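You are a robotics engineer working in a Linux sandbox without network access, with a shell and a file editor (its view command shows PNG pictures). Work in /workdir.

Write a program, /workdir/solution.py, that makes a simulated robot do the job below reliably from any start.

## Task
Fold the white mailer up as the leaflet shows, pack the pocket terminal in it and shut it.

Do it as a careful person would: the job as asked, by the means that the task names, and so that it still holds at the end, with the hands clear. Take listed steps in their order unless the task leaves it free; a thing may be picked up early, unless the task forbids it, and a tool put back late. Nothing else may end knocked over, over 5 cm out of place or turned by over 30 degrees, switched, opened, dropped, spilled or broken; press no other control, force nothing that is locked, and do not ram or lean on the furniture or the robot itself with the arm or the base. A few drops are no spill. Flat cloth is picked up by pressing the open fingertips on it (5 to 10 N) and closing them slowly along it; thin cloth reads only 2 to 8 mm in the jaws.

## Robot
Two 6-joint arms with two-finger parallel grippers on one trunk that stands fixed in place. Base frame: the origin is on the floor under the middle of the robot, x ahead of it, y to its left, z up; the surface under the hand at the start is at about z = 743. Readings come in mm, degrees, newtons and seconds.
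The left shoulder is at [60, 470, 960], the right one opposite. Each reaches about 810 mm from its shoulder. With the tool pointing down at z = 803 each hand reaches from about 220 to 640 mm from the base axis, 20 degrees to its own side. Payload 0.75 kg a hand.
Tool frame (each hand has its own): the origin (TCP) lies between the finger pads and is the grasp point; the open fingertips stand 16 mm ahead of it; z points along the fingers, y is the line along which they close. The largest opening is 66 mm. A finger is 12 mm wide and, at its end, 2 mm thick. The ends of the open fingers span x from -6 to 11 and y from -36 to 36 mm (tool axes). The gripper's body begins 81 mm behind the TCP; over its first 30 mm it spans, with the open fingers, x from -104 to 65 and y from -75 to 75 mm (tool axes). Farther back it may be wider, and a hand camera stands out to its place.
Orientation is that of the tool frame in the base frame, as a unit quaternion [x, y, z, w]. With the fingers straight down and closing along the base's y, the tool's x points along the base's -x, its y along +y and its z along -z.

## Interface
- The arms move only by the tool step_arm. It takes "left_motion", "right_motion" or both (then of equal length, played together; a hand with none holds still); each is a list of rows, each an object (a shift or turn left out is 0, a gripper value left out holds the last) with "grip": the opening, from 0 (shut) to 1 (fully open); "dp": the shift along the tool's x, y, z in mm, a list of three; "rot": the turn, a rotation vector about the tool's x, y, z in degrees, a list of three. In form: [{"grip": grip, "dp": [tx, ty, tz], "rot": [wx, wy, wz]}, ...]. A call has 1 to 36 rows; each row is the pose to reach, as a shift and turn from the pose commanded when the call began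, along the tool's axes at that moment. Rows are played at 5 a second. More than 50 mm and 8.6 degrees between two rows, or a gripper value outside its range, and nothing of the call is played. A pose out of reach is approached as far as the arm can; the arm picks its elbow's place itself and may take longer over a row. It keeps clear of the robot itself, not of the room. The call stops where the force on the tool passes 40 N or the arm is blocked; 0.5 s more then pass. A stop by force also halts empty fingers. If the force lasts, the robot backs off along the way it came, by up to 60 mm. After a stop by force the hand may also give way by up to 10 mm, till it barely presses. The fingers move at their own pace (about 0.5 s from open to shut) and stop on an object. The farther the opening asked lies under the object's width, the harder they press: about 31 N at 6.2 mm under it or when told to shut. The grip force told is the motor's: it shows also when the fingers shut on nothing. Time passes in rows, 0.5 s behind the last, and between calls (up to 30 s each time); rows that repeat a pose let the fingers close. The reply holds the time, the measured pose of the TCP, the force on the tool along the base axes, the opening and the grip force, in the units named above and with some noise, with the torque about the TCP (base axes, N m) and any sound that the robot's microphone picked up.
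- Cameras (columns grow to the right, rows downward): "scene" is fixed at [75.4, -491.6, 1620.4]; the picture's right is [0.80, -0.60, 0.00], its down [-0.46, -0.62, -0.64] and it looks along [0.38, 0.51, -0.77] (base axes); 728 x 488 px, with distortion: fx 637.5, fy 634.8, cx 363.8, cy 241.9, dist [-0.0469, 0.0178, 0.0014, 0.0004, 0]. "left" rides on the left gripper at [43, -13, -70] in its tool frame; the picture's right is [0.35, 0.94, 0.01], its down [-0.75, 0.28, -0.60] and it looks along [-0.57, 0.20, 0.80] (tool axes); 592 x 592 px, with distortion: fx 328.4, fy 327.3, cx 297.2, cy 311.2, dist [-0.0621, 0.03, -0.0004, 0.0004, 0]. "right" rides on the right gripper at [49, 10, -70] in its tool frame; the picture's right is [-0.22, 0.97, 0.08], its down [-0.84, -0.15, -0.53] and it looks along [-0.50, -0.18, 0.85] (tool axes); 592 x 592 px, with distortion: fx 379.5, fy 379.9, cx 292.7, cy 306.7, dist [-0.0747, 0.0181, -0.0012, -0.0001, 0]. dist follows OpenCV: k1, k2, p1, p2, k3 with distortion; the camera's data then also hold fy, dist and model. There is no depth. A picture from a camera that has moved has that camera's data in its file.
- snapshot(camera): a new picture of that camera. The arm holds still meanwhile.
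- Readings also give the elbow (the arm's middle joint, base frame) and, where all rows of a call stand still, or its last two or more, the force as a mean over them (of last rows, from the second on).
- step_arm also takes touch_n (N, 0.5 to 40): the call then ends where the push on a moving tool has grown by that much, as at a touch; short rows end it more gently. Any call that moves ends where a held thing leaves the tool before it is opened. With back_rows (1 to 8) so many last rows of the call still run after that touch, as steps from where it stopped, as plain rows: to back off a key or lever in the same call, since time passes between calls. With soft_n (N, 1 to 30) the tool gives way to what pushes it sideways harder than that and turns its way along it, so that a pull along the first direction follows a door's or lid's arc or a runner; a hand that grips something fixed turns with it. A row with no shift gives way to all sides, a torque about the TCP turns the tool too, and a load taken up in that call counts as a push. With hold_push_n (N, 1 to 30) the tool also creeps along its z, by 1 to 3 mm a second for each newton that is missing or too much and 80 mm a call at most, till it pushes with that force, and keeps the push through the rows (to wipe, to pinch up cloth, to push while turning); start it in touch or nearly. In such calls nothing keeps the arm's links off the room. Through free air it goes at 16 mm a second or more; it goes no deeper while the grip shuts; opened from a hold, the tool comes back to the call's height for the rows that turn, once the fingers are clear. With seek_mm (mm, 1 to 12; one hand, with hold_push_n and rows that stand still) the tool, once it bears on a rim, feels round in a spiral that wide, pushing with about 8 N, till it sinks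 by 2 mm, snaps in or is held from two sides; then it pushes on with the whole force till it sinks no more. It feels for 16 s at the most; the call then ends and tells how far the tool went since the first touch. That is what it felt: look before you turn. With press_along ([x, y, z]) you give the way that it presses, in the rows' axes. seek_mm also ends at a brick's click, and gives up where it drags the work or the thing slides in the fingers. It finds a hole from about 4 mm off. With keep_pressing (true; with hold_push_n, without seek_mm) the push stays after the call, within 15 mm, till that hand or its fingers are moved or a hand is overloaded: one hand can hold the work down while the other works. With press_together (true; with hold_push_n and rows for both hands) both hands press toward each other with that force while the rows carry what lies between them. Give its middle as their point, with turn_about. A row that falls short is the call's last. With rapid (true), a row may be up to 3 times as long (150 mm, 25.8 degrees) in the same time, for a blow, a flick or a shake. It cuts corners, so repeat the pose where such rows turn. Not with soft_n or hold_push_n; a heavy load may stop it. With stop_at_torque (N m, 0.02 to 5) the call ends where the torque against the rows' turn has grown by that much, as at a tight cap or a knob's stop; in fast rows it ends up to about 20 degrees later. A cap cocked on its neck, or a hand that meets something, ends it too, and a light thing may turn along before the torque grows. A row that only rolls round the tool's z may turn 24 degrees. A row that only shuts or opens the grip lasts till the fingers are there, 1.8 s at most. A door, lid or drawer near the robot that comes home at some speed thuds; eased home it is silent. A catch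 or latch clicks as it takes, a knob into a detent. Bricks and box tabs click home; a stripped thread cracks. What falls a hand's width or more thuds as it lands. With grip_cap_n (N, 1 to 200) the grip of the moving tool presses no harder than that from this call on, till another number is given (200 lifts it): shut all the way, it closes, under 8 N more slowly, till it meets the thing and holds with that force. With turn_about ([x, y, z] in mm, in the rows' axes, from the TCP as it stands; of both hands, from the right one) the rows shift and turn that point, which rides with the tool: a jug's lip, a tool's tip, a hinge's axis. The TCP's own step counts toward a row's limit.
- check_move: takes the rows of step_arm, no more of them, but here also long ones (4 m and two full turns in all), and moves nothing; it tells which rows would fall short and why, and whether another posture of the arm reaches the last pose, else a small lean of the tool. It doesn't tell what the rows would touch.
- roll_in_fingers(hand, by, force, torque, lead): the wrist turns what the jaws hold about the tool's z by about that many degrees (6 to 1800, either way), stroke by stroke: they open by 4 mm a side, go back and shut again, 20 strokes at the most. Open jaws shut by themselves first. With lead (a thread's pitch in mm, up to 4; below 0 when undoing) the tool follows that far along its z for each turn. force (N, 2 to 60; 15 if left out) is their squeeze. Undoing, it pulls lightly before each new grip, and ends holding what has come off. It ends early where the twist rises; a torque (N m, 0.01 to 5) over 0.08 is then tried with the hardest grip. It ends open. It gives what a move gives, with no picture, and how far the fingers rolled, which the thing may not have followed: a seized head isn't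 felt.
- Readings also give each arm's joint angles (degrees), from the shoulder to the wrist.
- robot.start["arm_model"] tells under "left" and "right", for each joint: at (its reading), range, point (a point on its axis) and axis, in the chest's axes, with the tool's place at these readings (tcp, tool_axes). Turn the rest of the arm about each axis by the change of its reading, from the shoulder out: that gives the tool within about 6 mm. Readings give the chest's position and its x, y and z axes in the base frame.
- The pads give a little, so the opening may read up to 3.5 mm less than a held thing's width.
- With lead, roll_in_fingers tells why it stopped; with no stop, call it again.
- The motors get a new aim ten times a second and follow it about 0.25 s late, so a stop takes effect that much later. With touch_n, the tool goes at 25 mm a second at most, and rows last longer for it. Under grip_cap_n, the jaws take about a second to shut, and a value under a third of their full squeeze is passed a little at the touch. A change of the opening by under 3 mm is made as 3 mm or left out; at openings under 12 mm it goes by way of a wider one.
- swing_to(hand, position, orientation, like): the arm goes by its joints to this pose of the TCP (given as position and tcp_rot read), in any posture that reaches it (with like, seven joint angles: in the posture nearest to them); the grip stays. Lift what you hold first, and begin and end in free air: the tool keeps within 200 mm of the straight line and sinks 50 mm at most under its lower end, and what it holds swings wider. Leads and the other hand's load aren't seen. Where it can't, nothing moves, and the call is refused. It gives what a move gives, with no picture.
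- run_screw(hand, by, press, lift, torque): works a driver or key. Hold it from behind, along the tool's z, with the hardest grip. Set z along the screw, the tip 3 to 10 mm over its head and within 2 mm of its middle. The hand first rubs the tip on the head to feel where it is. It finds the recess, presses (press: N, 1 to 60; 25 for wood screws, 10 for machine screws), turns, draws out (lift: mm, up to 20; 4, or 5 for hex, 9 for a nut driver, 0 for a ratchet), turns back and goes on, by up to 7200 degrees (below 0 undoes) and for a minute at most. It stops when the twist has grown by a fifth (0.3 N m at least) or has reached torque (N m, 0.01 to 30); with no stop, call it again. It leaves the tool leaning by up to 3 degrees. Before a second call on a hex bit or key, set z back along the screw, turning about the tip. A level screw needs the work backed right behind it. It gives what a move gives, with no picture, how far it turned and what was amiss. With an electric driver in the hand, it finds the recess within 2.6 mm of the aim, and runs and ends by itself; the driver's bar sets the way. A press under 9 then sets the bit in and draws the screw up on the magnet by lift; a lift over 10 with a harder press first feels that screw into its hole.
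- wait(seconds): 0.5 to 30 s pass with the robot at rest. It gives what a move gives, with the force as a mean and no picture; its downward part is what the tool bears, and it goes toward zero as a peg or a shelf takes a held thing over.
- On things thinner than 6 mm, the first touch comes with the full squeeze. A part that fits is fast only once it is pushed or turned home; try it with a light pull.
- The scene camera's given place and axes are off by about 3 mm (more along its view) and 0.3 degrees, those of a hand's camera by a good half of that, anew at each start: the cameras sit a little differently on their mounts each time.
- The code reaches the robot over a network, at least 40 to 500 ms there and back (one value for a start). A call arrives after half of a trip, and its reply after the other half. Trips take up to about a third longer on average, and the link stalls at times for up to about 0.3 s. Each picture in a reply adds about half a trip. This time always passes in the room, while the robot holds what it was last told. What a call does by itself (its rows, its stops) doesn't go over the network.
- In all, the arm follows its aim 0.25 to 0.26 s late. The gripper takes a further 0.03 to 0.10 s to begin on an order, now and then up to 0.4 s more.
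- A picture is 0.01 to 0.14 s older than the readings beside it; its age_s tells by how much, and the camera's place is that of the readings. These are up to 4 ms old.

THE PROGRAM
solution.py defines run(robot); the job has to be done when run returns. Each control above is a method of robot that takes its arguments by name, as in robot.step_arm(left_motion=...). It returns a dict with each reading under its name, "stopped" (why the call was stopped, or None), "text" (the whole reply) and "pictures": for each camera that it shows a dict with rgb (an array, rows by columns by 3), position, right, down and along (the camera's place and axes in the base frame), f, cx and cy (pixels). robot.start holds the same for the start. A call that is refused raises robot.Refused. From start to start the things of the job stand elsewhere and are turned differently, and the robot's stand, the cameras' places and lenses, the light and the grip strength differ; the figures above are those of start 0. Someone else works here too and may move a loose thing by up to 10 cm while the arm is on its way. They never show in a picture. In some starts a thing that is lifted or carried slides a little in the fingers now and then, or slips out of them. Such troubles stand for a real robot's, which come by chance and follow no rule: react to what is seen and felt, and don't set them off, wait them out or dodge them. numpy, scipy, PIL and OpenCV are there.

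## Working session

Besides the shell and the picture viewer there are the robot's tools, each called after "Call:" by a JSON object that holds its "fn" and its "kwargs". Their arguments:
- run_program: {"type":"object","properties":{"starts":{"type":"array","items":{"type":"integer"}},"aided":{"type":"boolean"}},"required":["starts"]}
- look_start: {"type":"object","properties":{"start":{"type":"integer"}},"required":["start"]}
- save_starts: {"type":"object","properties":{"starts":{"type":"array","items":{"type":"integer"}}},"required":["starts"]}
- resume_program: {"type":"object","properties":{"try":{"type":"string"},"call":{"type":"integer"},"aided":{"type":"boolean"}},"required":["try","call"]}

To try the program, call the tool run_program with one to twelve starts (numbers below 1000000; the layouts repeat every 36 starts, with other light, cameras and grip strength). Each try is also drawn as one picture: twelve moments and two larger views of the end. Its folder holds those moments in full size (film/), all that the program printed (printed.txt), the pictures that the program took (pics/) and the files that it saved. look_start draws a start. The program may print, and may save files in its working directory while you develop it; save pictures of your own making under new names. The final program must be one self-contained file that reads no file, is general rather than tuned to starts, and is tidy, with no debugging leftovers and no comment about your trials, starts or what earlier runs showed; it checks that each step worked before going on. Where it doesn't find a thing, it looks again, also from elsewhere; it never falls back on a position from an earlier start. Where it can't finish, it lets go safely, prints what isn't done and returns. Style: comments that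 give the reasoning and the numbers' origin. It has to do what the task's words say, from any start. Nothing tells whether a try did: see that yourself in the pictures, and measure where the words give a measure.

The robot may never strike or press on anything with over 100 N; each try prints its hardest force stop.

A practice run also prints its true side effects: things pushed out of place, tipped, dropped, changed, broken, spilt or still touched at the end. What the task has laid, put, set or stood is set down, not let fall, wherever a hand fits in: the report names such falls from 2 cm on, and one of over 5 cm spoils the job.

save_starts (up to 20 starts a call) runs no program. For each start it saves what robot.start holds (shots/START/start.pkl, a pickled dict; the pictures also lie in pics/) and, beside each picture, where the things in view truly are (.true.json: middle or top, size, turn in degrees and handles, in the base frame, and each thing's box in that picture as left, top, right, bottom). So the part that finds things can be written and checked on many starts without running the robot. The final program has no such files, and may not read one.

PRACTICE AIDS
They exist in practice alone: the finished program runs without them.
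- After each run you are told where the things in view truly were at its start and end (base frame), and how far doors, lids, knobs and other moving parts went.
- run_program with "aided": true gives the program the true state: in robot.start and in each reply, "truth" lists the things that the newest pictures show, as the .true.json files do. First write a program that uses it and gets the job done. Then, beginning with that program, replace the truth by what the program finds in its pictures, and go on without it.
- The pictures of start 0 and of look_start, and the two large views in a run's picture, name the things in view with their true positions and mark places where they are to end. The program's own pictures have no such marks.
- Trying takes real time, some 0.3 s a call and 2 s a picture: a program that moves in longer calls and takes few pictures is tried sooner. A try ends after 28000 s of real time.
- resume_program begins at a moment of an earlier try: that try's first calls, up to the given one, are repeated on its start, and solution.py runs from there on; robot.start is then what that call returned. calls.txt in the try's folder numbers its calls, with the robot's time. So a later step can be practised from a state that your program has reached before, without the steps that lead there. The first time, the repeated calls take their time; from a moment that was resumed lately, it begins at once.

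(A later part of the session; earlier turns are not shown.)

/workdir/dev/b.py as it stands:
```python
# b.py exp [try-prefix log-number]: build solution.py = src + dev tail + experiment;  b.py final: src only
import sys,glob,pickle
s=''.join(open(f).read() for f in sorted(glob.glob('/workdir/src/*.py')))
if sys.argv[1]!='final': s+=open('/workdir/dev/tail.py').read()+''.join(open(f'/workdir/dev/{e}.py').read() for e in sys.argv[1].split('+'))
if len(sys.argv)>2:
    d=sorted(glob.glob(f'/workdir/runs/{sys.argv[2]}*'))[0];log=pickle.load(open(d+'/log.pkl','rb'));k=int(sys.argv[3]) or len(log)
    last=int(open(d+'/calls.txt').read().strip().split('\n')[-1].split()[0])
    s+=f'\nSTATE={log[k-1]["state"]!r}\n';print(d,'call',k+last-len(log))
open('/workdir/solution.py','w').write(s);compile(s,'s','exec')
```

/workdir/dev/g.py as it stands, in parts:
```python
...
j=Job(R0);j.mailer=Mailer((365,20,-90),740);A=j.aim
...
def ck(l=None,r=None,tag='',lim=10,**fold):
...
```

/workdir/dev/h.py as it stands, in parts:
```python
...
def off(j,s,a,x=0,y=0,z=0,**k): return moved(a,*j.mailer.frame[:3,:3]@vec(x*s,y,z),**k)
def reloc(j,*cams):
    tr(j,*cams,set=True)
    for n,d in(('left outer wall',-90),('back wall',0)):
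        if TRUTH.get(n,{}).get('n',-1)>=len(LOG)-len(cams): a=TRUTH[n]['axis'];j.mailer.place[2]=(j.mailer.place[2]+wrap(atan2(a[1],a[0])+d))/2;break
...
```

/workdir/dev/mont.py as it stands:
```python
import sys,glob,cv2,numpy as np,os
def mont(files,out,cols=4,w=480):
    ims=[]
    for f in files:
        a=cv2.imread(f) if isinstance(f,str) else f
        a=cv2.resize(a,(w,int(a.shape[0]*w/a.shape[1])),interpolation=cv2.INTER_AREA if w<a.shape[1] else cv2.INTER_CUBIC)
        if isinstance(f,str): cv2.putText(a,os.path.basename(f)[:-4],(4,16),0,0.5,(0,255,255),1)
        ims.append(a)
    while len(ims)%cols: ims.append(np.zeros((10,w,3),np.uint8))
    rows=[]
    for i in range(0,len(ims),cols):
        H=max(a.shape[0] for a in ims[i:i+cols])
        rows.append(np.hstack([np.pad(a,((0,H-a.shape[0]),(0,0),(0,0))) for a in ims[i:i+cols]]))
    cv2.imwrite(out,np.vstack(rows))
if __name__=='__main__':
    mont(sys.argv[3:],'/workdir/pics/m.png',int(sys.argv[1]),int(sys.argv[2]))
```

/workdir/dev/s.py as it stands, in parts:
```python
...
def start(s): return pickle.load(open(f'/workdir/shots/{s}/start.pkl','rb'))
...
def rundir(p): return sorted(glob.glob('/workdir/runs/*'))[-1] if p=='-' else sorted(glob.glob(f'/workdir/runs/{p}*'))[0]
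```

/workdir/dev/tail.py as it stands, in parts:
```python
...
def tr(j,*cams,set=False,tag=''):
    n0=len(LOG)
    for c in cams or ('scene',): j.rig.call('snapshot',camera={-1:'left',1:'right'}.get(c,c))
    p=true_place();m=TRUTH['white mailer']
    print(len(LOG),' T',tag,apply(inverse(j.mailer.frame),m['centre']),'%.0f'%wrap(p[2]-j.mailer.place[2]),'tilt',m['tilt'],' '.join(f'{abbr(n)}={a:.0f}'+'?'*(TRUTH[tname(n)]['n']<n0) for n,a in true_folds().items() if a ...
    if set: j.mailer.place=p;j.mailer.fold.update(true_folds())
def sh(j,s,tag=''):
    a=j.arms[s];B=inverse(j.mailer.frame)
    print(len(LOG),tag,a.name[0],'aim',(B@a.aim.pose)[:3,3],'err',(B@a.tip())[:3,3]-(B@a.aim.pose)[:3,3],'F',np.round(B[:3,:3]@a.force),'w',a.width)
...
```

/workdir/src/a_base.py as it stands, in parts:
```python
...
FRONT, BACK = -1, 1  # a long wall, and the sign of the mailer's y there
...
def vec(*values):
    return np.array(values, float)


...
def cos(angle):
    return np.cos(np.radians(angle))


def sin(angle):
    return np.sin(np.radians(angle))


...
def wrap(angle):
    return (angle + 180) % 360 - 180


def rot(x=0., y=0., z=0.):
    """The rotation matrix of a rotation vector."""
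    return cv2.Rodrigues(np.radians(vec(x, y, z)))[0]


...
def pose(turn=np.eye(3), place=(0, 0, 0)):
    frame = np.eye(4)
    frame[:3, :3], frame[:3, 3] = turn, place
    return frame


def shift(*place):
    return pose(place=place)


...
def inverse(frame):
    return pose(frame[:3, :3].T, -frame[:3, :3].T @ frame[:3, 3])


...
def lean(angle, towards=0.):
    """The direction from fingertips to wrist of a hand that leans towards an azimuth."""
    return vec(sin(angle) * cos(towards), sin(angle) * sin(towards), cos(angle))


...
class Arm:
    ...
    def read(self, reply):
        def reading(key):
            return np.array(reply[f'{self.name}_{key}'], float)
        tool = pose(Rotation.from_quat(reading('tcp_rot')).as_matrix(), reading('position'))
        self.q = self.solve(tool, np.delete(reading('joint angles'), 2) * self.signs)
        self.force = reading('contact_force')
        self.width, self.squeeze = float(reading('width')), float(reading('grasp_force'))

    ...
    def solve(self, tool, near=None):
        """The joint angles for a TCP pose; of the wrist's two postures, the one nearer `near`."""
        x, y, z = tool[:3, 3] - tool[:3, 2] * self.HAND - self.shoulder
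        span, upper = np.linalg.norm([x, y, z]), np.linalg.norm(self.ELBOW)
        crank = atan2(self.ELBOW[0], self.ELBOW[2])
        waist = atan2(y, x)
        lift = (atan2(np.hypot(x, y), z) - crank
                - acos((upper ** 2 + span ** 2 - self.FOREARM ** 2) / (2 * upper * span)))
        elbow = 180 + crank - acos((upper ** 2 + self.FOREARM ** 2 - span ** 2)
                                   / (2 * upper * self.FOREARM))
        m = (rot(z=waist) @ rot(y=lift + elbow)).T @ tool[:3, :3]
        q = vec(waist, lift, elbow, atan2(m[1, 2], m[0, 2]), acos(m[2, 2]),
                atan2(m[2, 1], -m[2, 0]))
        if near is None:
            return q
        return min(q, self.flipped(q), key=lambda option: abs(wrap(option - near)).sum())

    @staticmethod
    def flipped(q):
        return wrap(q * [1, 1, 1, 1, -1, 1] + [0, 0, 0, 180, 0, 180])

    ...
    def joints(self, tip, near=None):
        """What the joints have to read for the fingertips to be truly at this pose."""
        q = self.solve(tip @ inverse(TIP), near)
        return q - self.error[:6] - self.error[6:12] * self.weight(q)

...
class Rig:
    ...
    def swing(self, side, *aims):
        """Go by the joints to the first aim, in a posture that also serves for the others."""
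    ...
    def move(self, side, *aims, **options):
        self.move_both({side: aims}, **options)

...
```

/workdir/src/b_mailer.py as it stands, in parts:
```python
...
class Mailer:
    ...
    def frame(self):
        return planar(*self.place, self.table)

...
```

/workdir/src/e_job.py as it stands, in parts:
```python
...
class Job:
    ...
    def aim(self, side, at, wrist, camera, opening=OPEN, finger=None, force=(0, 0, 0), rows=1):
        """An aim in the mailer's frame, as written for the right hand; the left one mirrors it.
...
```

```bash
cd /workdir && cat dev/g.py dev/s.py dev/v.py; ls runs; cat runs/031*/printed.txt; ls runs/031*
```

```text
# offline clearance checks on the real source
from s import *
from scipy.spatial import ConvexHull
from scipy.optimize import nnls
import itertools
exec('def tname'+open('/workdir/dev/tail.py').read().split('def tname')[1].split('def true_folds')[0])
def bx(x,y,z): return np.array(list(itertools.product(x,y,z)),float)
_H={}
def hand_parts(side,op):
    if (side,op) in _H: return _H[side,op]
    w=op/2;P={}
    for s in(1,-1):
        P['t%+d'%s]=np.vstack([bx((-2,8),(w,w+2.5),(16,)),bx((-7,11.6),(w,w+9),(4,))])*[1,s,1]
        P['f%+d'%s]=np.vstack([bx((-7,11.6),(w,w+9),(4,)),bx((-21,22),(w,w+28),(-30,)),bx((-28,28),(w+2,w+31),(-42,-52))])*[1,s,1]
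        P['c%+d'%s]=bx((-21,21),(w+5,w+30),(-52,-72))*[1,s,1]
    P['rail']=bx((-21,21),(-79,79),(-71,-98));P['cam']=bx((20,65),(-30,5),(-68,-95))*[1,-side,1]
    P['motor']=bx((-38,30),(-35,35),(-86,-140));P['d405']=bx((-112,-35),(-23,23),(-95,-140));P['wrist']=bx((-32,32),(-36,36),(-140,-225))
    _H[side,op]={k:(v-TIP[:3,3],np.unique(np.round(ConvexHull(v-TIP[:3,3]).equations,5),axis=0)) for k,v in P.items()};return _H[side,op]
class R0:
    start=start(0)
j=Job(R0);j.mailer=Mailer((365,20,-90),740);A=j.aim
AB={abbr(n):n for n in NAMES[1:]}
_F,_FP=sample_faces(8);PTS=np.r_[_F,EDGE];PP=np.r_[_FP,EDGE_PANEL]
def hd(A,B):
    if np.linalg.norm(np.maximum(0,np.maximum(A.min(0)-B.max(0),B.min(0)-A.max(0))))>40: return 40.
    M=np.vstack([np.hstack([A.T,-B.T]),1e4*np.r_[np.ones(len(A)),np.zeros(len(B))],1e4*np.r_[np.zeros(len(A)),np.ones(len(B))]])
    return nnls(M,vec(0,0,0,1e4,1e4),maxiter=2000)[1]
def world(side,aim):
    W={k:apply(aim.pose,v[0]) for k,v in hand_parts(side,aim.opening).items()};a=j.arms[side];q=a.joints(aim.pose)
    W['fore']=bx((-30,30),(-45,45),(0,300))@(rot(z=q[0])@rot(y=q[1]+q[2])).T+a.chain(q)[1][2];return W,q
def gaps(side,aim,fold={},plat=True):
    m=j.mailer;fr=m.panel_frames({AB.get(k,k):v for k,v in fold.items()});P=apply(inverse(aim.pose)@m.frame,folded(fr,PTS,PP));G={}
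    for k,(v,E) in hand_parts(side,aim.opening).items():
        d=(P@E[:,:3].T+E[:,3]).max(1);o=np.full(len(NAMES),99.);np.minimum.at(o,PP,d)
        for i,n in enumerate(NAMES): G[k,'B' if i==0 else abbr(n)]=o[i]
        G[k,'table']=apply(aim.pose,v)[:,2].min()-m.table
    if plat:
        for k,v in world(side,aim)[0].items(): G[k,'plat']=hd(v,bx((-200,175),(-605,605),(813,833)))
    return G
def ck(l=None,r=None,tag='',lim=10,**fold):
    o=[str(tag)]
    for s,a in((-1,l),(1,r)):
        if a: q=j.arms[s].joints(a.pose);o+=['LR'[s>0]+str(np.round(q).astype(int))+'!'*(not j.arms[s].allows(q))]+[f'{k}/{n}={d:.0f}' for (k,n),d in gaps(s,a,fold).items() if d<(lim if k[0] not in'tf' else 2)]
    if l and r:
        for k,v in world(-1,l)[0].items():
            for n,w in world(1,r)[0].items():
                d=hd(v,w)
                if d<25: o.append(f'l.{k}/r.{n}={d:.0f}')
    print(*o)
def render(l=None,r=None,views=((0,90),(90,0),(0,0),(-40,30)),sc=.8,W=400,**fold):
    m=j.mailer;fr=m.panel_frames({AB.get(k,k):v for k,v in fold.items()});ims=[]
    S=[((255,255,255),[apply(fr[i],[(x,y,z) for z in(0,1.6) for x,y in p.outline]) for i,p in enumerate(PANELS.values())])]
    for s,a,c in((-1,l,(255,140,80)),(1,r,(80,140,255))):
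        if a: S.append((c,[apply(inverse(m.frame),v) for v in world(s,a)[0].values()]))
    for az,el in views:
        R=(rot(z=az)@rot(-el)).T;im=np.full((W,W,3),60,np.uint8);Z=np.full((W,W),1e9);uu,vv=np.meshgrid((np.arange(W)-W/2)/sc,(W/2-np.arange(W))/sc)
        for col,P in S:
            for v in P:
                Y=(v-[0,30,80])@R.T;H=ConvexHull(Y)
                for s,e in zip(H.simplices,H.equations):
                    if e[1]<-1e-3:
                        k=np.zeros((W,W),np.uint8);cv2.fillConvexPoly(k,(Y[s][:,[0,2]]*[sc,-sc]+W/2).astype(np.int32),1);k=k>0
                        z=np.clip(-(e[0]*uu+e[2]*vv+e[3])/e[1],Y[s,1].min(),Y[s,1].max());k&=z<Z;Z[k]=z[k];im[k]=vec(*col)*(.45+.55*abs(e[:3]@vec(.3,-.8,.5)))
        ims.append(im)
    return np.hstack(ims)
def scan(side,at,fold,op=0,lns=range(0,80,10),azs=range(-90,100,15),cas=range(-180,180,30),skip=(),n=6,finger=None):
    res=[]
    for ln in lns:
      for az in azs:
        for ca in cas:
          w=lean(ln,az);c=rot(*(w*ca))@lean(ln+90,az)
          h=A(side,at,w,c,op,finger);q=j.arms[side].joints(h.pose)
          if not j.arms[side].allows(q): continue
          G=gaps(side,h,fold,plat=False);G={k:v*(1 if k[0][0] in 'tf' else .4) for k,v in G.items() if not(k[0][0] in 'tf' and k[1] in skip)};k=min(G,key=G.get)
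          res.append((round(G[k],1),ln,az,ca,k,np.round(q)))
    for r in sorted(res,key=lambda r:-r[0])[:n]: print('   ',*r)
def best(side,steps,op=0,lns=range(0,70,10),azs=range(-60,50,15),cas=range(-180,180,30),skip=(),n=6,finger=None,sing=18):
    res=[]
    for ln in lns:
      for az in azs:
        for ca in cas:
          w=lean(ln,az);c=rot(*(w*ca))@lean(ln+90,az);H=[A(side,at,w,c,op,finger) for at,_ in steps]
          Q=np.array([j.arms[side].joints(h.pose) for h in H])
          if j.arms[side].posture(H) is None or Q[:,4].min()<sing: continue
          G={k+(i,):v*(1 if k[0][0] in 'tf' else .5) for i,(h,(_,fold)) in enumerate(zip(H,steps)) for k,v in gaps(side,h,fold).items() if not(k[0][0] in 'tf' and k[1] in skip)};k=min(G,key=G.get)
          res.append((round(G[k],1),ln,az,ca,k,np.round(Q[0]),np.round(Q[-1])))
    for r in sorted(res,key=lambda r:-r[0])[:n]: print('   ',*r)
# load the real source as a namespace + helpers for offline work
import glob,pickle,json,sys,os,time
exec(''.join(open(f).read() for f in sorted(glob.glob('/workdir/src/*.py'))))
sys.path.insert(0,'/workdir/dev')
from mont import mont
np.set_printoptions(precision=1, suppress=True, linewidth=200)
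def start(s): return pickle.load(open(f'/workdir/shots/{s}/start.pkl','rb'))
def truth(s):
    T={}
    for c in ['scene','left','right']:
        for t in json.load(open(f'/workdir/shots/{s}/pics/000_{c}.true.json'))['things']: T[t['name'].replace('white mailer ','')]=t
    return T
def show(ims,cols=3,w=480):
    if os.path.exists('/workdir/pics/m.png'): os.remove('/workdir/pics/m.png')
    mont(ims,'/workdir/pics/m.png',cols,w)
def rundir(p): return sorted(glob.glob('/workdir/runs/*'))[-1] if p=='-' else sorted(glob.glob(f'/workdir/runs/{p}*'))[0]
# v.py run cols width [lognumbers | camera name]  -> pics/m.png from the log's pictures
import sys,glob,pickle,cv2,os,numpy as np
sys.path.insert(0,'/workdir/dev')
from mont import mont
if os.path.exists('/workdir/pics/m.png'): os.remove('/workdir/pics/m.png')
d=sorted(glob.glob('/workdir/runs/*'))[-1] if sys.argv[1]=='-' else sorted(glob.glob(f'/workdir/runs/{sys.argv[1]}*'))[0]
log=pickle.load(open(d+'/log.pkl','rb'));ims=[];sel=sys.argv[4:]
def want(i): return any(x==str(i) or ('-' in x and int(x.split('-')[0])<=i<=int(x.split('-')[1])) for x in sel if x[0].isdigit()) or not any(x[0].isdigit() for x in sel)
cams=[x for x in sel if not x[0].isdigit()]
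for i,l in enumerate(log):
    for c,p in l['r'].get('pictures',{}).items():
        if want(i+1) and (not cams or c in cams):
            a=p['rgb']; a=cv2.imdecode(a,1) if a.ndim<3 else a
            a=a[...,::-1].copy();cv2.putText(a,f"{i+1} {c}",(4,28),0,1,(0,255,255),2);ims.append(a)
print(d,len(ims));mont(ims,'/workdir/pics/m.png',int(sys.argv[2]),int(sys.argv[3]))
003_start0
004_start0
006_start0
007_start0
008_start0
009_start0
010_start0
011_start0
012_start0
013_start0
014_start0
015_start0
016_start0
017_start0
018_start0
019_start0
020_start0
021_start0
022_start0
023_start0
024_start0
025_start0
026_start0
027_start0
028_start0
029_start0
030_start0
031_start0
5  l aim [-84.  -26.2  25.4] err [ 2.  -6.1 -3.2] F [-1. -5.  4.] w 0.0
6  T  [-1.  2.  1.] -0 tilt 0 FW=145 BW=85? LFE=-9 LBE=-2 RFE=-11
12  l aim [-64.2  37.5  30. ] err [-1.7 -0.5 -2.1] F [-2. -2.  2.] w 0.0
14  T  [-1.  2.  1.] -0 tilt 0 FW=86 BW=74 LFE=2 LBE=138
20  l aim [-64.2 -37.5  30. ] err [-2.1 -0.2 -3.5] F [ 1.  1. -1.] w 0.0
22  T  [-1.  2.  1.] -0 tilt 0 FW=75 BW=74 LFE=149 LBE=82
27  T  [0. 1. 1.] -0 tilt 0 FW=75 BW=74? LFE=89 LBE=82
34  r aim [64.2 37.5 30. ] err [ 0.3 -0.1 -1.9] F [ 2. -2.  1.] w 0.0
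36  T  [0. 1. 1.] 0 tilt 0 FW=75? BW=73 LFE=89 LBE=82 RBE=147
42  r aim [ 64.2 -37.5  30. ] err [ 1.7  0.7 -2.5] F [-1.  2. -0.] w 0.0
44  T  [0. 1. 1.] 0 tilt 0 FW=76 BW=73 LFE=89 LBE=82 RFE=147 RBE=87
49  T  [0. 1. 1.] 0 tilt 0 FW=76 BW=73? LFE=89 LBE=82 RFE=87 RBE=87
calls.txt
film
film.png
log.pkl
pics
printed.txt
solution.py
```

View /workdir/start0/pics/000_scene.png

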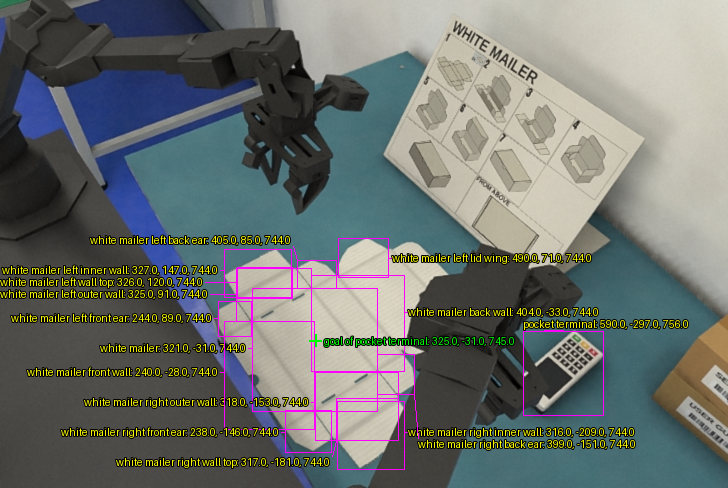

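```bash
cd /workdir && python dev/v.py 031 3 520
```

```text
/workdir/runs/031_start0 15
```

View /workdir/pics/m.png

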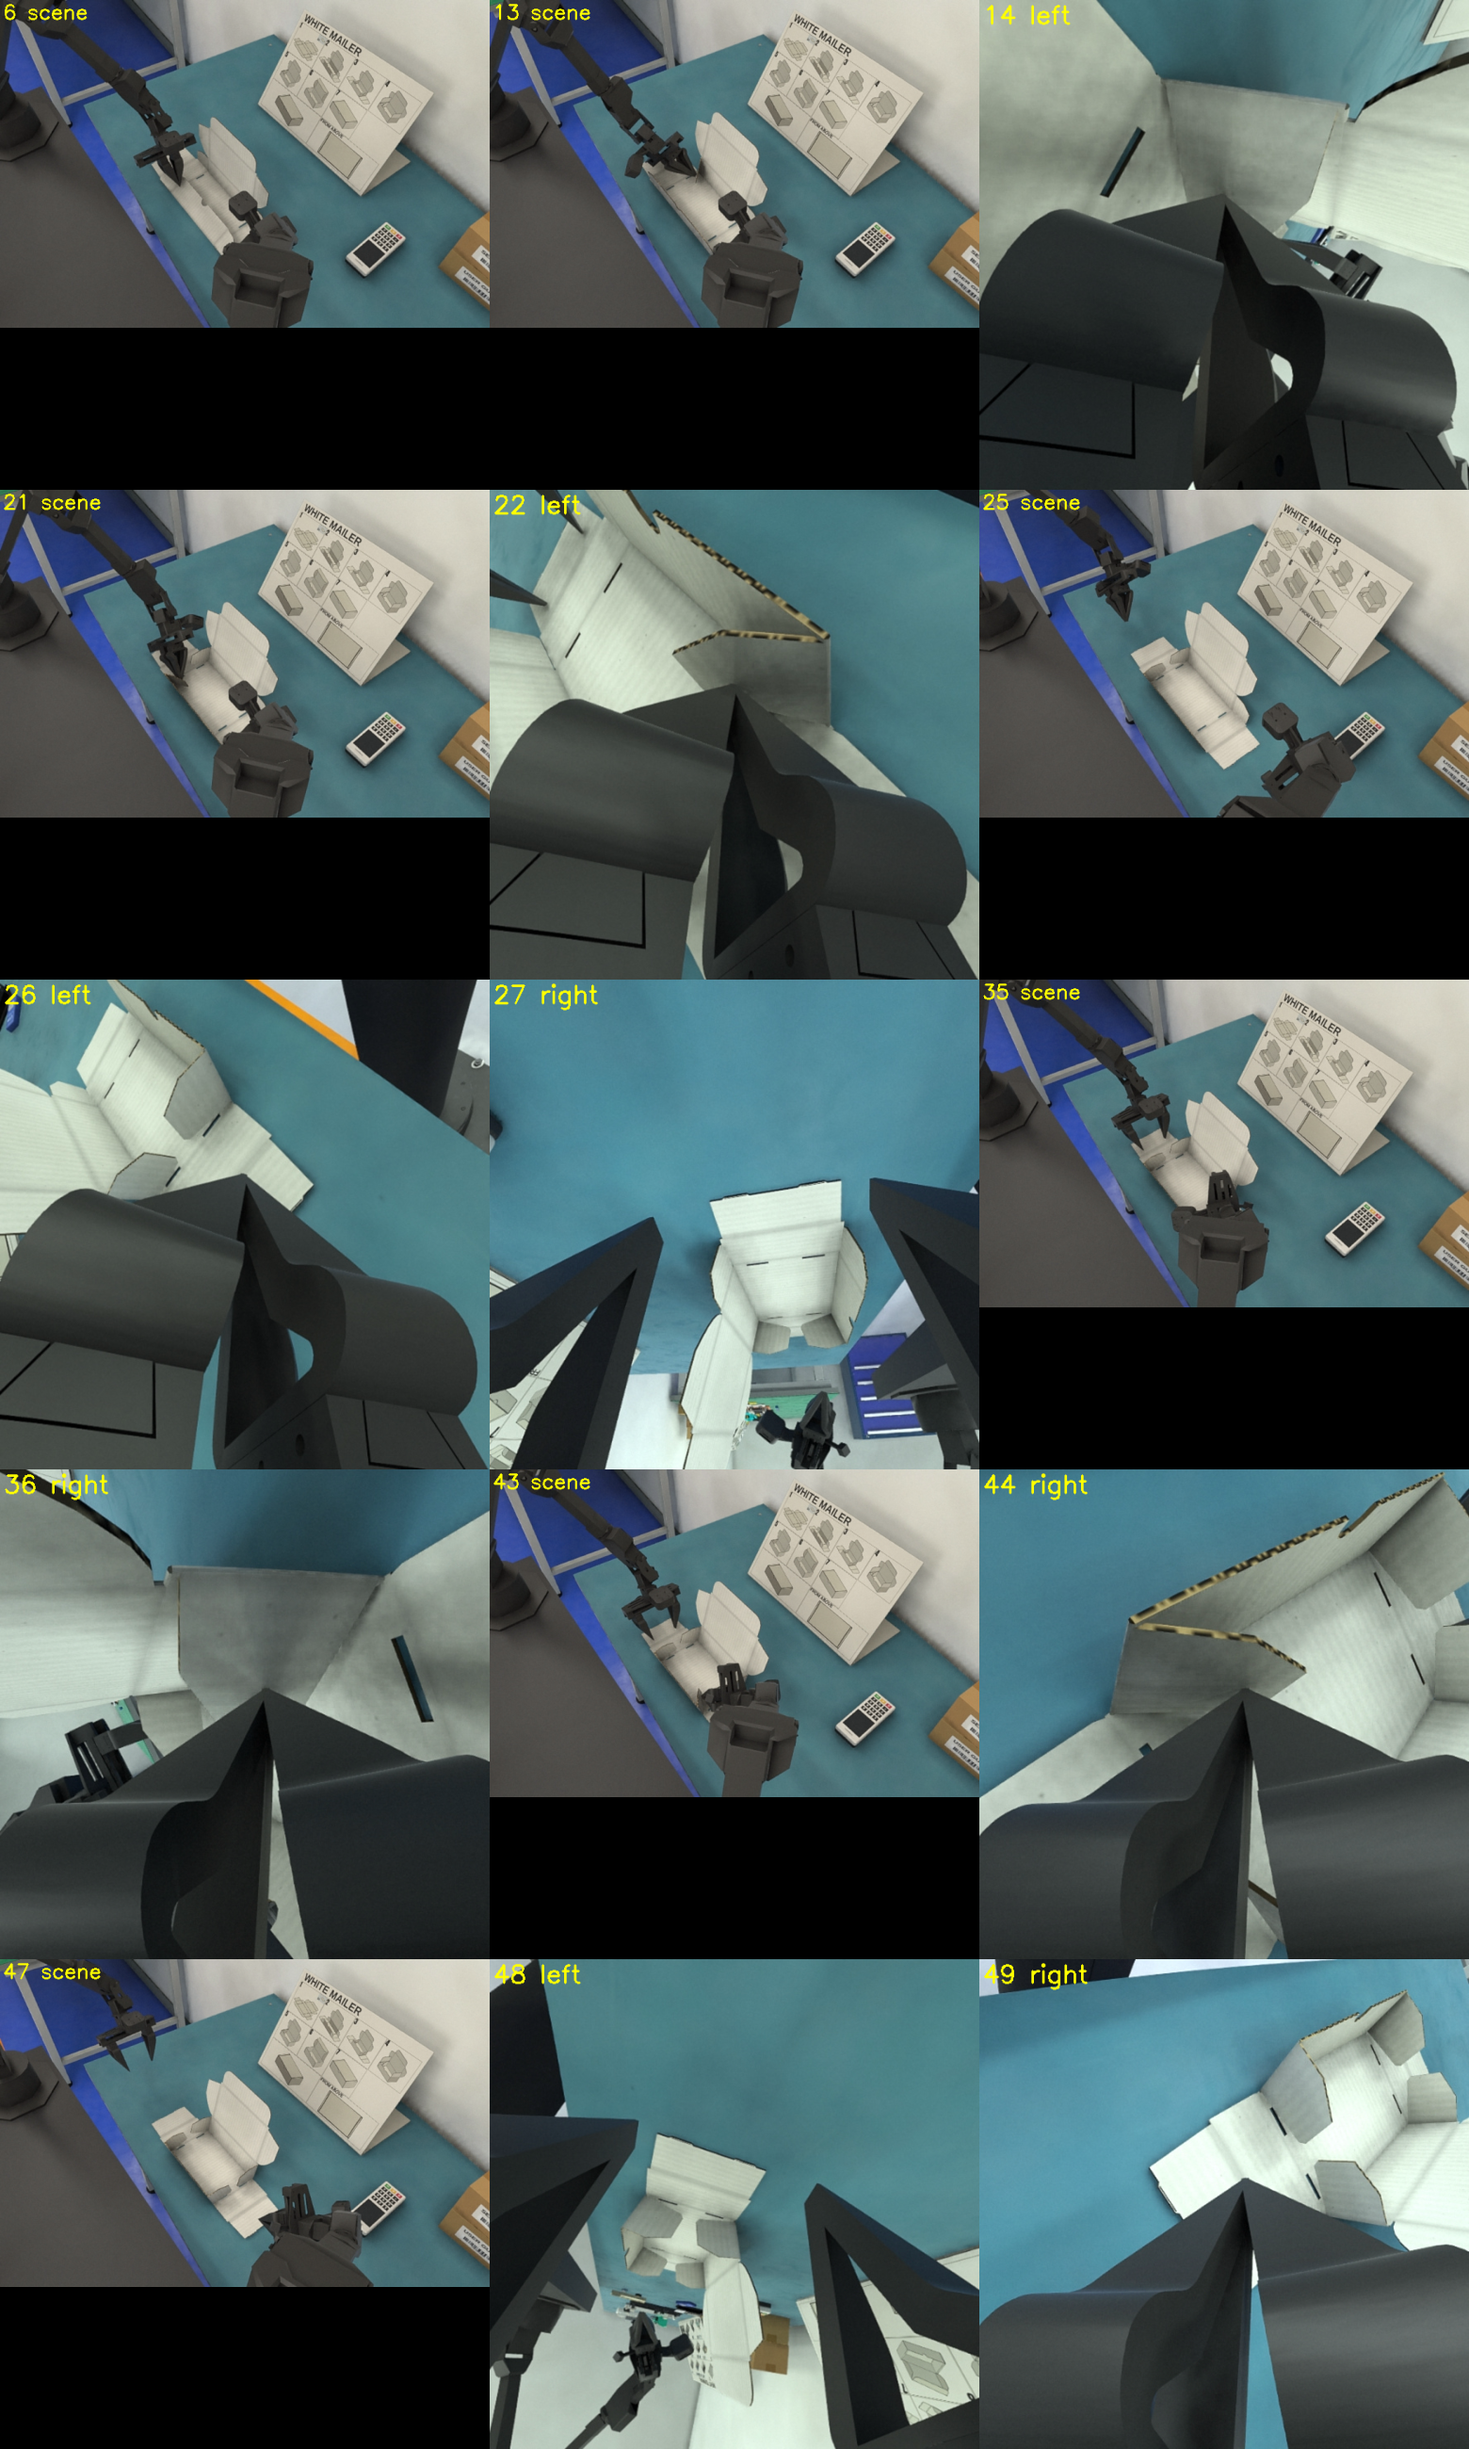

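```bash
cd /workdir
cat >> dev/h.py <<'E'
def gf(j,s,th,op,r=26,x=42,rows=1,ln=35):
    R=vec(0,-cos(th),sin(th));return j.aim(s,vec(x,-56,1)+r*R,cos(ln)*R+vec(sin(ln),0,0),(-1,0,0),op,rows=rows)
def grip_front(j,s):
    th=j.mailer.fold['wall',FRONT];P=[off(j,s,gf(j,s,88,36,70),100,0,50),gf(j,s,88,36,70),gf(j,s,(th+90)/2,36,rows=3)]
    j.rig.swing(s,*P);j.move(s,*P[1:],gf(j,s,90,22),gf(j,s,90,12),gf(j,s,90,0,rows=3));sh(j,s)
def ungrip(j,s):
    j.move(s,gf(j,s,90,12),gf(j,s,90,20),gf(j,s,88,36,rows=2),gf(j,s,88,36,70),off(j,s,gf(j,s,88,66,70),130,0,70))
def side_wall(j,s,y=-8):
    h=j.arms[-s].aim;M=j.mailer.frame@shift(-95.8*s,0,0)
    f=lambda x,z,ln,op,rows=1:j.aim(s,(x,y,z),lean(ln)+[0,-.1,0],(0,1,0),op,finger=(-1,0,0),rows=rows)
    def arc(p):
        x,z,ln=91-38*cos(p),53.5-38*sin(p),np.interp(p,(-10,20,45,75),(25,20,12,2))
        return f(x,z,ln,(96-x+np.interp(p,(-50,-25,-5),(14,10,0)))/cos(ln))
    P=[f(260,110,50,0),f(235,20,50,0),f(186,20,50,0,3),f(172,50,50,0,2),f(150,72,42,0,2),f(110,88,30,0,2),f(85,88,25,24,2),*[arc(p) for p in range(-50,76,10)]]
    j.rig.swing(s,*P);j.move(s,P[1])
    j.move(-s,h._replace(pose=M@pose(rot(y=-10*s))@inverse(M)@h.pose,rows=4));sh(j,-s);tr(j,'scene')
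    j.move(s,*P[2:4]);j.move(-s,h._replace(rows=4));tr(j,'scene')
    j.move(s,*P[4:12]);sh(j,s);tr(j,'scene',s,-s)
    j.move(s,*P[12:17]);sh(j,s);tr(j,'scene',s,-s)
    j.move(s,*P[17:],f(93.4,15,0,0,4));sh(j,s);tr(j,'scene',s,-s)
    j.move(s,f(78,15,0,30,2),f(78,70,0,30),f(170,130,20,66));tr(j,'scene',s,-s)
E
cat > dev/x.py <<'E'
def main(j):
    reloc(j,'scene')
    grip_front(j,-1);side_wall(j,1);ungrip(j,-1);reloc(j,'scene',-1,1)
E
python dev/b.py h+x 031 0
```

```text
/workdir/runs/031_start0 call 149
```

Call:
{"fn": "resume_program", "kwargs": {"try": "031_start0", "call": 149, "aided": true}}

```text
start 0: the program ran to its end; ended at 341 s after 15 calls; force stops 0; side effects: pack box front is still touched; pack box right inner is still touched; picture: runs/032_start0/film.png
truly, at the start (base frame, mm): white mailer middle [321.0, -31.0, 744.0], turned -92.0 degrees; pocket terminal middle [590.0, -297.0, 756.0], turned 93.0 degrees; white mailer inside top [325.0, -31.0, 745.0], turned -92.0 degrees; white mailer right inner wall middle [316.0, -209.0, 744.0], turned to 0.0 degrees (shut 90.0, open 0.0); white mailer right wall top middle [317.0, -181.0, 744.0], turned to 0.0 degrees (shut 90.0, open 0.0); white mailer left outer wall middle [325.0, 91.0, 744.0], turned to 0.0 degrees (shut 90.0, open 0.0); white mailer left back ear middle [405.0, 85.0, 744.0], turned to 0.0 degrees (shut 90.0, open 0.0); white mailer right outer wall middle [318.0, -153.0, 744.0], turned to 0.0 degrees (shut 90.0, open 0.0); white mailer left wall top middle [326.0, 120.0, 744.0], turned to 0.0 degrees (shut 90.0, open 0.0); white mailer back wall middle [404.0, -33.0, 744.0], turned to -0.0 degrees (shut 90.0, open 0.0); white mailer right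 back ear middle [399.0, -151.0, 744.0], turned to 0.0 degrees (shut 90.0, open 0.0); white mailer left inner wall middle [327.0, 147.0, 744.0], turned to 0.0 degrees (shut 90.0, open 0.0); white mailer left front ear middle [244.0, 89.0, 744.0], turned to -0.0 degrees (shut 90.0, open 0.0); white mailer front wall middle [240.0, -28.0, 744.0], turned to 0.0 degrees (shut 90.0, open 0.0); white mailer left lid wing middle [490.0, 71.0, 744.0], turned to 0.0 degrees (shut 90.0, open 0.0); white mailer right front ear middle [238.0, -146.0, 744.0], turned to -0.0 degrees (shut 90.0, open 0.0)
truly, at the end (base frame, mm): white mailer middle [365.0, 30.0, 744.0], turned -89.0 degrees; pocket terminal middle [590.0, -297.0, 756.0], turned 93.0 degrees; white mailer inside top [369.0, 30.0, 745.0], turned -89.0 degrees; white mailer right inner wall middle [369.0, -88.0, 823.0], turned to 5.5 degrees (shut 90.0, open 0.0); white mailer right wall top middle [368.0, -84.0, 795.0], turned to 6.2 degrees (shut 90.0, open 0.0); white mailer left front ear middle [332.0, 124.0, 769.0], turned to 86.8 degrees (shut 90.0, open 0.0); white mailer front wall middle [309.0, 29.0, 770.0], turned to 89.2 degrees (shut 90.0, open 0.0); white mailer right outer wall middle [368.0, -74.0, 769.0], turned to 70.1 degrees (shut 90.0, open 0.0); white mailer right front ear middle [336.0, -65.0, 769.0], turned to 88.2 degrees (shut 90.0, open 0.0); white mailer right back ear middle [407.0, -64.0, 774.0], turned to 86.9 degrees (shut 90.0, open 0.0); white mailer left outer wall middle [363.0, 152.0, 745.0], turned to 0.9 degrees (shut 90.0, open 0.0); white mailer left back ear middle [404.0, 128.0, 774.0], turned to 81.6 degrees (shut 90.0, open 0.0); white mailer right lid wing middle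 [456.0, -75.0, 848.0], turned to -0.0 degrees (shut 90.0, open 0.0); white mailer left wall top middle [362.0, 181.0, 745.0], turned to 0.1 degrees (shut 90.0, open 0.0); white mailer back wall middle [429.0, 32.0, 769.0], turned to 73.1 degrees (shut 90.0, open 0.0); white mailer left inner wall middle [362.0, 208.0, 746.0], turned to 0.5 degrees (shut 90.0, open 0.0)
truly, parts that move: white mailer right inner wall turns from 90 (shut) to 0 (open) degrees: 0 at the start, 0 to 7.6 on the way, 5.5 at the end; white mailer right wall top turns from 90 (shut) to 0 (open) degrees: 0 at the start, -0.7 to 8.4 on the way, 6.2 at the end; white mailer left outer wall turns from 90 (shut) to 0 (open) degrees: 0 at the start, -0.3 to 10 on the way, 0.9 at the end; white mailer left back ear turns from 90 (shut) to 0 (open) degrees: 0 at the start, -2.1 to 138.2 on the way, 81.6 at the end; white mailer right outer wall turns from 90 (shut) to 0 (open) degrees: 0 at the start, -2 to 70.1 on the way, 70.1 at the end; white mailer left wall top turns from 90 (shut) to 0 (open) degrees: 0 at the start, -0.4 to 1 on the way, 0.1 at the end; white mailer back wall turns from 90 (shut) to 0 (open) degrees: -0 at the start, -0 to 85.3 on the way, 73.1 at the end; white mailer right back ear turns from 90 (shut) to 0 (open) degrees: 0 at the start, -0.9 to 146.7 on the way, 86.9 at the end
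1  T  [0. 1. 1.] 0 tilt 0 FW=76 LFE=89 LBE=82 RFE=87 RBE=87
5  l aim [-42. -56.  27.] err [-0.7  0.7 -0.6] F [-1. -1.  2.] w 1.0
10  l aim [-47.5 -56.   35.9] err [-0.7 -1.  -0.7] F [-1. -1.  4.] w 1.0
11  T  [-3. -1. 17.] 0 tilt 10 FW=90 BW=73 LOW=10 LFE=87 LBE=82 RFE=87 RBE=87?
14  T  [-1.  2.  1.] 0 tilt 1 FW=89 BW=73 LFE=87 LBE=82 ROW=31 RWT=8 RIW=8 RFE=87 RBE=87
  !! 15 ['right hand out of reach, approached as far as the arm can: row 4 (row 4: joint 6 at its end (1 is at the shoulder); short by 12.0 mm and 4.0 degrees)']
Traceback (most recent call last):
  File "solution.py", line 748, in run
    try: main(j)
         ~~~~^^^
  File "solution.py", line 831, in main
    grip_front(j,-1);side_wall(j,1);ungrip(j,-1);reloc(j,'scene',-1,1)
                     ~~~~~~~~~^^^^^
  File "solution.py", line 825, in side_wall
    j.move(s,*P[4:12]);sh(j,s);tr(j,'scene',s,-s)
    ~~~~~~^^^^^^^^^^^^
  File "solution.py", line 294, in move
    self.move_both({side: aims}, **options)
    ~~~~~~~~~~~~~~^^^^^^^^^^^^^^^^^^^^^^^^^
  File "solution.py", line 335, in move_both
    self.heed_stop(self.call('step_arm', **motions, **options), rows)
    ~~~~~~~~~~~~~~^^^^^^^^^^^^^^^^^^^^^^^^^^^^^^^^^^^^^^^^^^^^^^^^^^^
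  File "solution.py", line 342, in heed_stop
    raise Setback(f'the arm was stopped: {reply["stopped"] or "out of reach"}')
<run_path>.Setback: the arm was stopped: out of reach
```

```bash
cd /workdir && cat > dev/t.py <<'E'
from g import *
log=pickle.load(open(rundir('032')+'/log.pkl','rb'))
for l in log:
    if 'right_joint angles' in l['r']: print(l['control'],l['r']['right_joint angles'])
j.mailer.place=vec(364,29,-89)
for cam in (1,-1):
  for s in(1,-1):
    f=lambda x,z,ln,op,rows=1:j.aim(s,(x,-8,z),lean(ln)+[0,-.1,0],(0,cam,0),op,finger=(-1,0,0),rows=rows)
    print(cam,s,*[np.round(j.arms[s].joints(a.pose)[3:]) for a in (f(186,20,50,0),f(150,72,42,0),f(110,88,30,0),f(54,60,25,48),f(55,40,20,44),f(93,15,0,0))])
print(start(0)['arm_model']['right'])
E
cd dev && python t.py
```

```text
swing_to [19.7, 22.1, 0.0, 121.6, 66.6, 57.5, -20.8]
swing_to [19.7, 22.1, 0.0, 121.6, 66.6, 57.5, -20.8]
swing_to [19.7, 22.1, 0.0, 121.6, 66.6, 57.5, -20.8]
step_arm [19.7, 22.1, 0.0, 121.6, 66.6, 57.5, -20.8]
swing_to [0.0, -11.8, 0.0, 107.7, 65.9, 58.1, -19.8]
swing_to [0.0, -12.2, 0.0, 107.7, 79.7, 45.2, 126.0]
swing_to [15.9, 12.2, 0.0, 134.2, 80.2, 45.1, 126.3]
step_arm [20.5, 30.8, 0.0, 131.4, 100.0, 43.4, 103.5]
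step_arm [20.5, 30.9, 0.0, 131.4, 100.5, 43.4, 103.2]
step_arm [31.0, 26.9, 0.0, 126.8, 101.8, 37.6, 114.7]
step_arm [31.2, 26.9, 0.0, 126.8, 101.7, 37.6, 114.8]
step_arm [43.9, 21.8, 0.0, 113.5, 51.7, 24.9, 172.9]
1 1 [107.  41. 110.] [ 84.  29. 143.] [  38.   27. -165.] [  26.   27. -150.] [  16.   30. -141.] [  -6.   51. -121.]
1 -1 [-105.   45. -104.] [ -87.   32. -134.] [-46.  26. 176.] [-33.  23. 160.] [-21.  25. 148.] [  7.  44. 122.]
-1 1 [105.  41. -68.] [ 82.  30. -36.] [38. 28. 15.] [25. 28. 30.] [16. 31. 39.] [-6. 52. 58.]
-1 -1 [-103.   45.   75.] [-86.  32.  45.] [-45.  26.  -4.] [-33.  24. -19.] [-21.  26. -31.] [  6.  45. -57.]
{'at': [29.78, -1.96, 0.0, 105.47, 0.0, 77.54, 29.53], 'range': [[-175.0, 175.0], [-104.0, 70.0], [0.0, 0.0], [2.0, 178.0], [-175.0, 175.0], [-105.0, 126.0], [-175.0, 175.0]], 'point': [[60.0, -470.0, -48.0], [60.0, -470.0, 0.0], [60.0, -470.0, 0.0], [102.8, -445.5, 301.9], [271.5, -349.0, 255.1], [355.9, -300.7, 231.7], [354.3, -301.6, 127.0]], 'axis': [[0.0, 0.0, 1.0], [-0.4966, 0.868, 0.0], [0.0, 0.0, 0.0], [-0.4966, 0.868, 0.0], [0.8439, 0.4829, -0.2337], [-0.4966, 0.868, 0.0], [-0.016, -0.0091, -0.9998]], 'slides': [False, False, False, False, False, False, False], 'tcp': [352.8, -302.5, 32.0], 'tool_axes': [[-0.9999, -0.0034, 0.0152], [-0.0035, 1.0, -0.0091], [-0.0152, -0.0091, -0.9998]]}
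```

```bash
cd /workdir && python - <<'E'
p='src/a_base.py';s=open(p).read()
s=s.replace("""        return min(q, self.flipped(q), key=lambda option: abs(wrap(option - near)).sum())
""","""        return near + min(wrap(q - near), wrap(self.flipped(q) - near), key=np.linalg.norm)
""");open(p,'w').write(s)
p='dev/h.py';s=open(p).read()
s=s[:s.index('def side_wall')]+'''def side_up(j,s):
    h=j.arms[-s].aim;M=j.mailer.frame@shift(-95.8*s,0,0)
    f=lambda x,z,ln,rows=2:j.aim(s,(x,-8,z),lean(ln),(-1,0,0),0,rows=rows)
    P=[f(260,110,60),f(235,25,60),f(180,25,60,3),f(165,50,60),f(140,70,60),f(110,82,60),f(85,85,60),f(140,72,60,8),f(220,110,60)]
    j.rig.swing(s,*P);j.move(s,P[1])
    j.move(-s,h._replace(pose=M@pose(rot(y=-10*s))@inverse(M)@h.pose,rows=4));sh(j,-s)
    j.move(s,*P[2:4]);j.move(-s,h._replace(rows=4));tr(j,'scene')
    j.move(s,*P[4:7]);tr(j,'scene');j.move(s,*P[7:]);tr(j,'scene')
def side_wall(j,s,y=-8):
    f=lambda x,z,ln,op,rows=1:j.aim(s,(x,y,z),lean(ln)+[0,-.1,0],(0,1,0),op,finger=(-1,0,0),rows=rows)
    def arc(p):
        x,z,ln=91-38*cos(p),53.5-38*sin(p),np.interp(p,(-10,20,45,75),(22,20,12,2))
        return f(x,z,ln,(96-x+np.interp(p,(-50,-25,-5),(14,10,0)))/cos(ln))
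    P=[f(190,120,22,24),f(170,78,22,24,2),f(110,86,22,24,3),f(85,88,22,24,2),*[arc(p) for p in range(-50,76,10)]]
    j.rig.swing(s,*P)
    j.move(s,*P[1:9]);sh(j,s);tr(j,'scene',-s)
    j.move(s,*P[9:14]);sh(j,s);tr(j,'scene',s,-s)
    j.move(s,*P[14:],f(93.4,15,0,0,4));sh(j,s);tr(j,'scene',s,-s)
    j.move(s,f(78,15,0,30,2),f(78,70,0,30),f(170,130,20,66));tr(j,'scene',s,-s)
'''
open(p,'w').write(s)
E
cat > dev/t.py <<'E'
from g import *
j.mailer.place=vec(364,29,-89)
base=dict(FW=90,BW=85,RFE=88,RBE=88,LFE=88,LBE=88)
for az,y in((0,-8),(-15,-15)):
  for s in(1,-1):
    h=j.aim(-s,vec(42,-56,27),lean(35),(-1,0,0),0)
    for x,z,o,t in((180,25,15,4),(140,70,55,8),(85,85,90,14)):
        a=j.aim(s,(x,y,z),lean(60,az),(0,0,1),0);c='LR'[s>0]
        ck(*((h,a) if s>0 else (a,h)),(az,s,x),**base,**{c+'OW':o,c+'WT':t,c+'IW':t})
E
cd dev; python t.py
```

```text
(0, 1, 180) L[-48  30 116 -76  23 -70] t+1/FW=1 f+1/FW=-0 t-1/FW=-1 f-1/FW=-1 f-1/LFE=1 R[ 23  39 123 101  55  21] t+1/RIW=-1 f+1/RIW=-5 t-1/RIW=-1 f-1/RIW=-5 d405/table=-19
(0, 1, 140) L[-48  30 116 -76  23 -70] t+1/FW=1 f+1/FW=-0 t-1/FW=-1 f-1/FW=-1 f-1/LFE=1 R[ 29  32 121 100  51  31]
(0, 1, 85) L[-48  30 116 -76  23 -70] t+1/FW=1 f+1/FW=-0 t-1/FW=-1 f-1/FW=-1 f-1/LFE=1 R[ 37  32 114 102  46  38]
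(0, -1, 180) L[-14  37 129 -97  57 -15] t+1/LIW=-1 f+1/LIW=-5 t-1/LIW=-1 f-1/LIW=-5 d405/table=-19 R[ 53  35 105  63  24  87] t+1/FW=-1 f+1/FW=-1 f+1/RFE=1 t-1/FW=1 f-1/FW=0
(0, -1, 140) L[-21  29 129 -98  54 -26] R[ 53  35 105  63  24  87] t+1/FW=-1 f+1/FW=-1 f+1/RFE=1 t-1/FW=1 f-1/FW=0
(0, -1, 85) L[ -30   28  124 -102   49  -32] R[ 53  35 105  63  24  87] t+1/FW=-1 f+1/FW=-1 f+1/RFE=1 t-1/FW=1 f-1/FW=0
(-15, 1, 180) L[-48  30 116 -76  23 -70] t+1/FW=1 f+1/FW=-0 t-1/FW=-1 f-1/FW=-1 f-1/LFE=1 R[ 29  37 133 128  53  10] t+1/RIW=-1 f+1/RIW=-6 t-1/RIW=-2 f-1/RIW=-2 d405/table=-19
(-15, 1, 140) L[-48  30 116 -76  23 -70] t+1/FW=1 f+1/FW=-0 t-1/FW=-1 f-1/FW=-1 f-1/LFE=1 R[ 36  28 131 128  45  19]
(-15, 1, 85) L[-48  30 116 -76  23 -70] t+1/FW=1 f+1/FW=-0 t-1/FW=-1 f-1/FW=-1 f-1/LFE=1 R[ 43  29 123 131  38  24]
(-15, -1, 180) L[ -19   36  140 -123   57   -5] t+1/LIW=-2 f+1/LIW=-2 t-1/LIW=-1 f-1/LIW=-6 d405/table=-19 R[ 53  35 105  63  24  87] t+1/FW=-1 f+1/FW=-1 f+1/RFE=1 t-1/FW=1 f-1/FW=0
(-15, -1, 140) L[ -27   26  139 -125   50  -15] R[ 53  35 105  63  24  87] t+1/FW=-1 f+1/FW=-1 f+1/RFE=1 t-1/FW=1 f-1/FW=0
(-15, -1, 85) L[ -37   25  133 -130   44  -20] R[ 53  35 105  63  24  87] t+1/FW=-1 f+1/FW=-1 f+1/RFE=1 t-1/FW=1 f-1/FW=0
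```

```bash
cd /workdir && python - <<'E'
p='dev/h.py';s=open(p).read()
s=s.replace("lean(ln),(-1,0,0),0,rows=rows)\n    P=[f(260,110,60),f(235,25,60),f(180,25,60,3),f(165,50,60),f(140,70,60),f(110,82,60),f(85,85,60),f(140,72,60,8),f(220,110,60)]","lean(ln),(0,-1,0),0,rows=rows)\n    P=[f(260,110,50),f(235,20,50),f(184,20,50,3),f(168,48,50),f(140,70,50),f(110,82,50),f(85,85,50),f(145,72,50,8),f(220,110,50)]")
open(p,'w').write(s)
E
cat > dev/x.py <<'E'
def main(j):
    reloc(j,'scene')
    grip_front(j,-1);side_up(j,1);side_wall(j,1);ungrip(j,-1);reloc(j,'scene',-1,1)
E
python dev/b.py h+x 031 0
```

```text
/workdir/runs/031_start0 call 149
```

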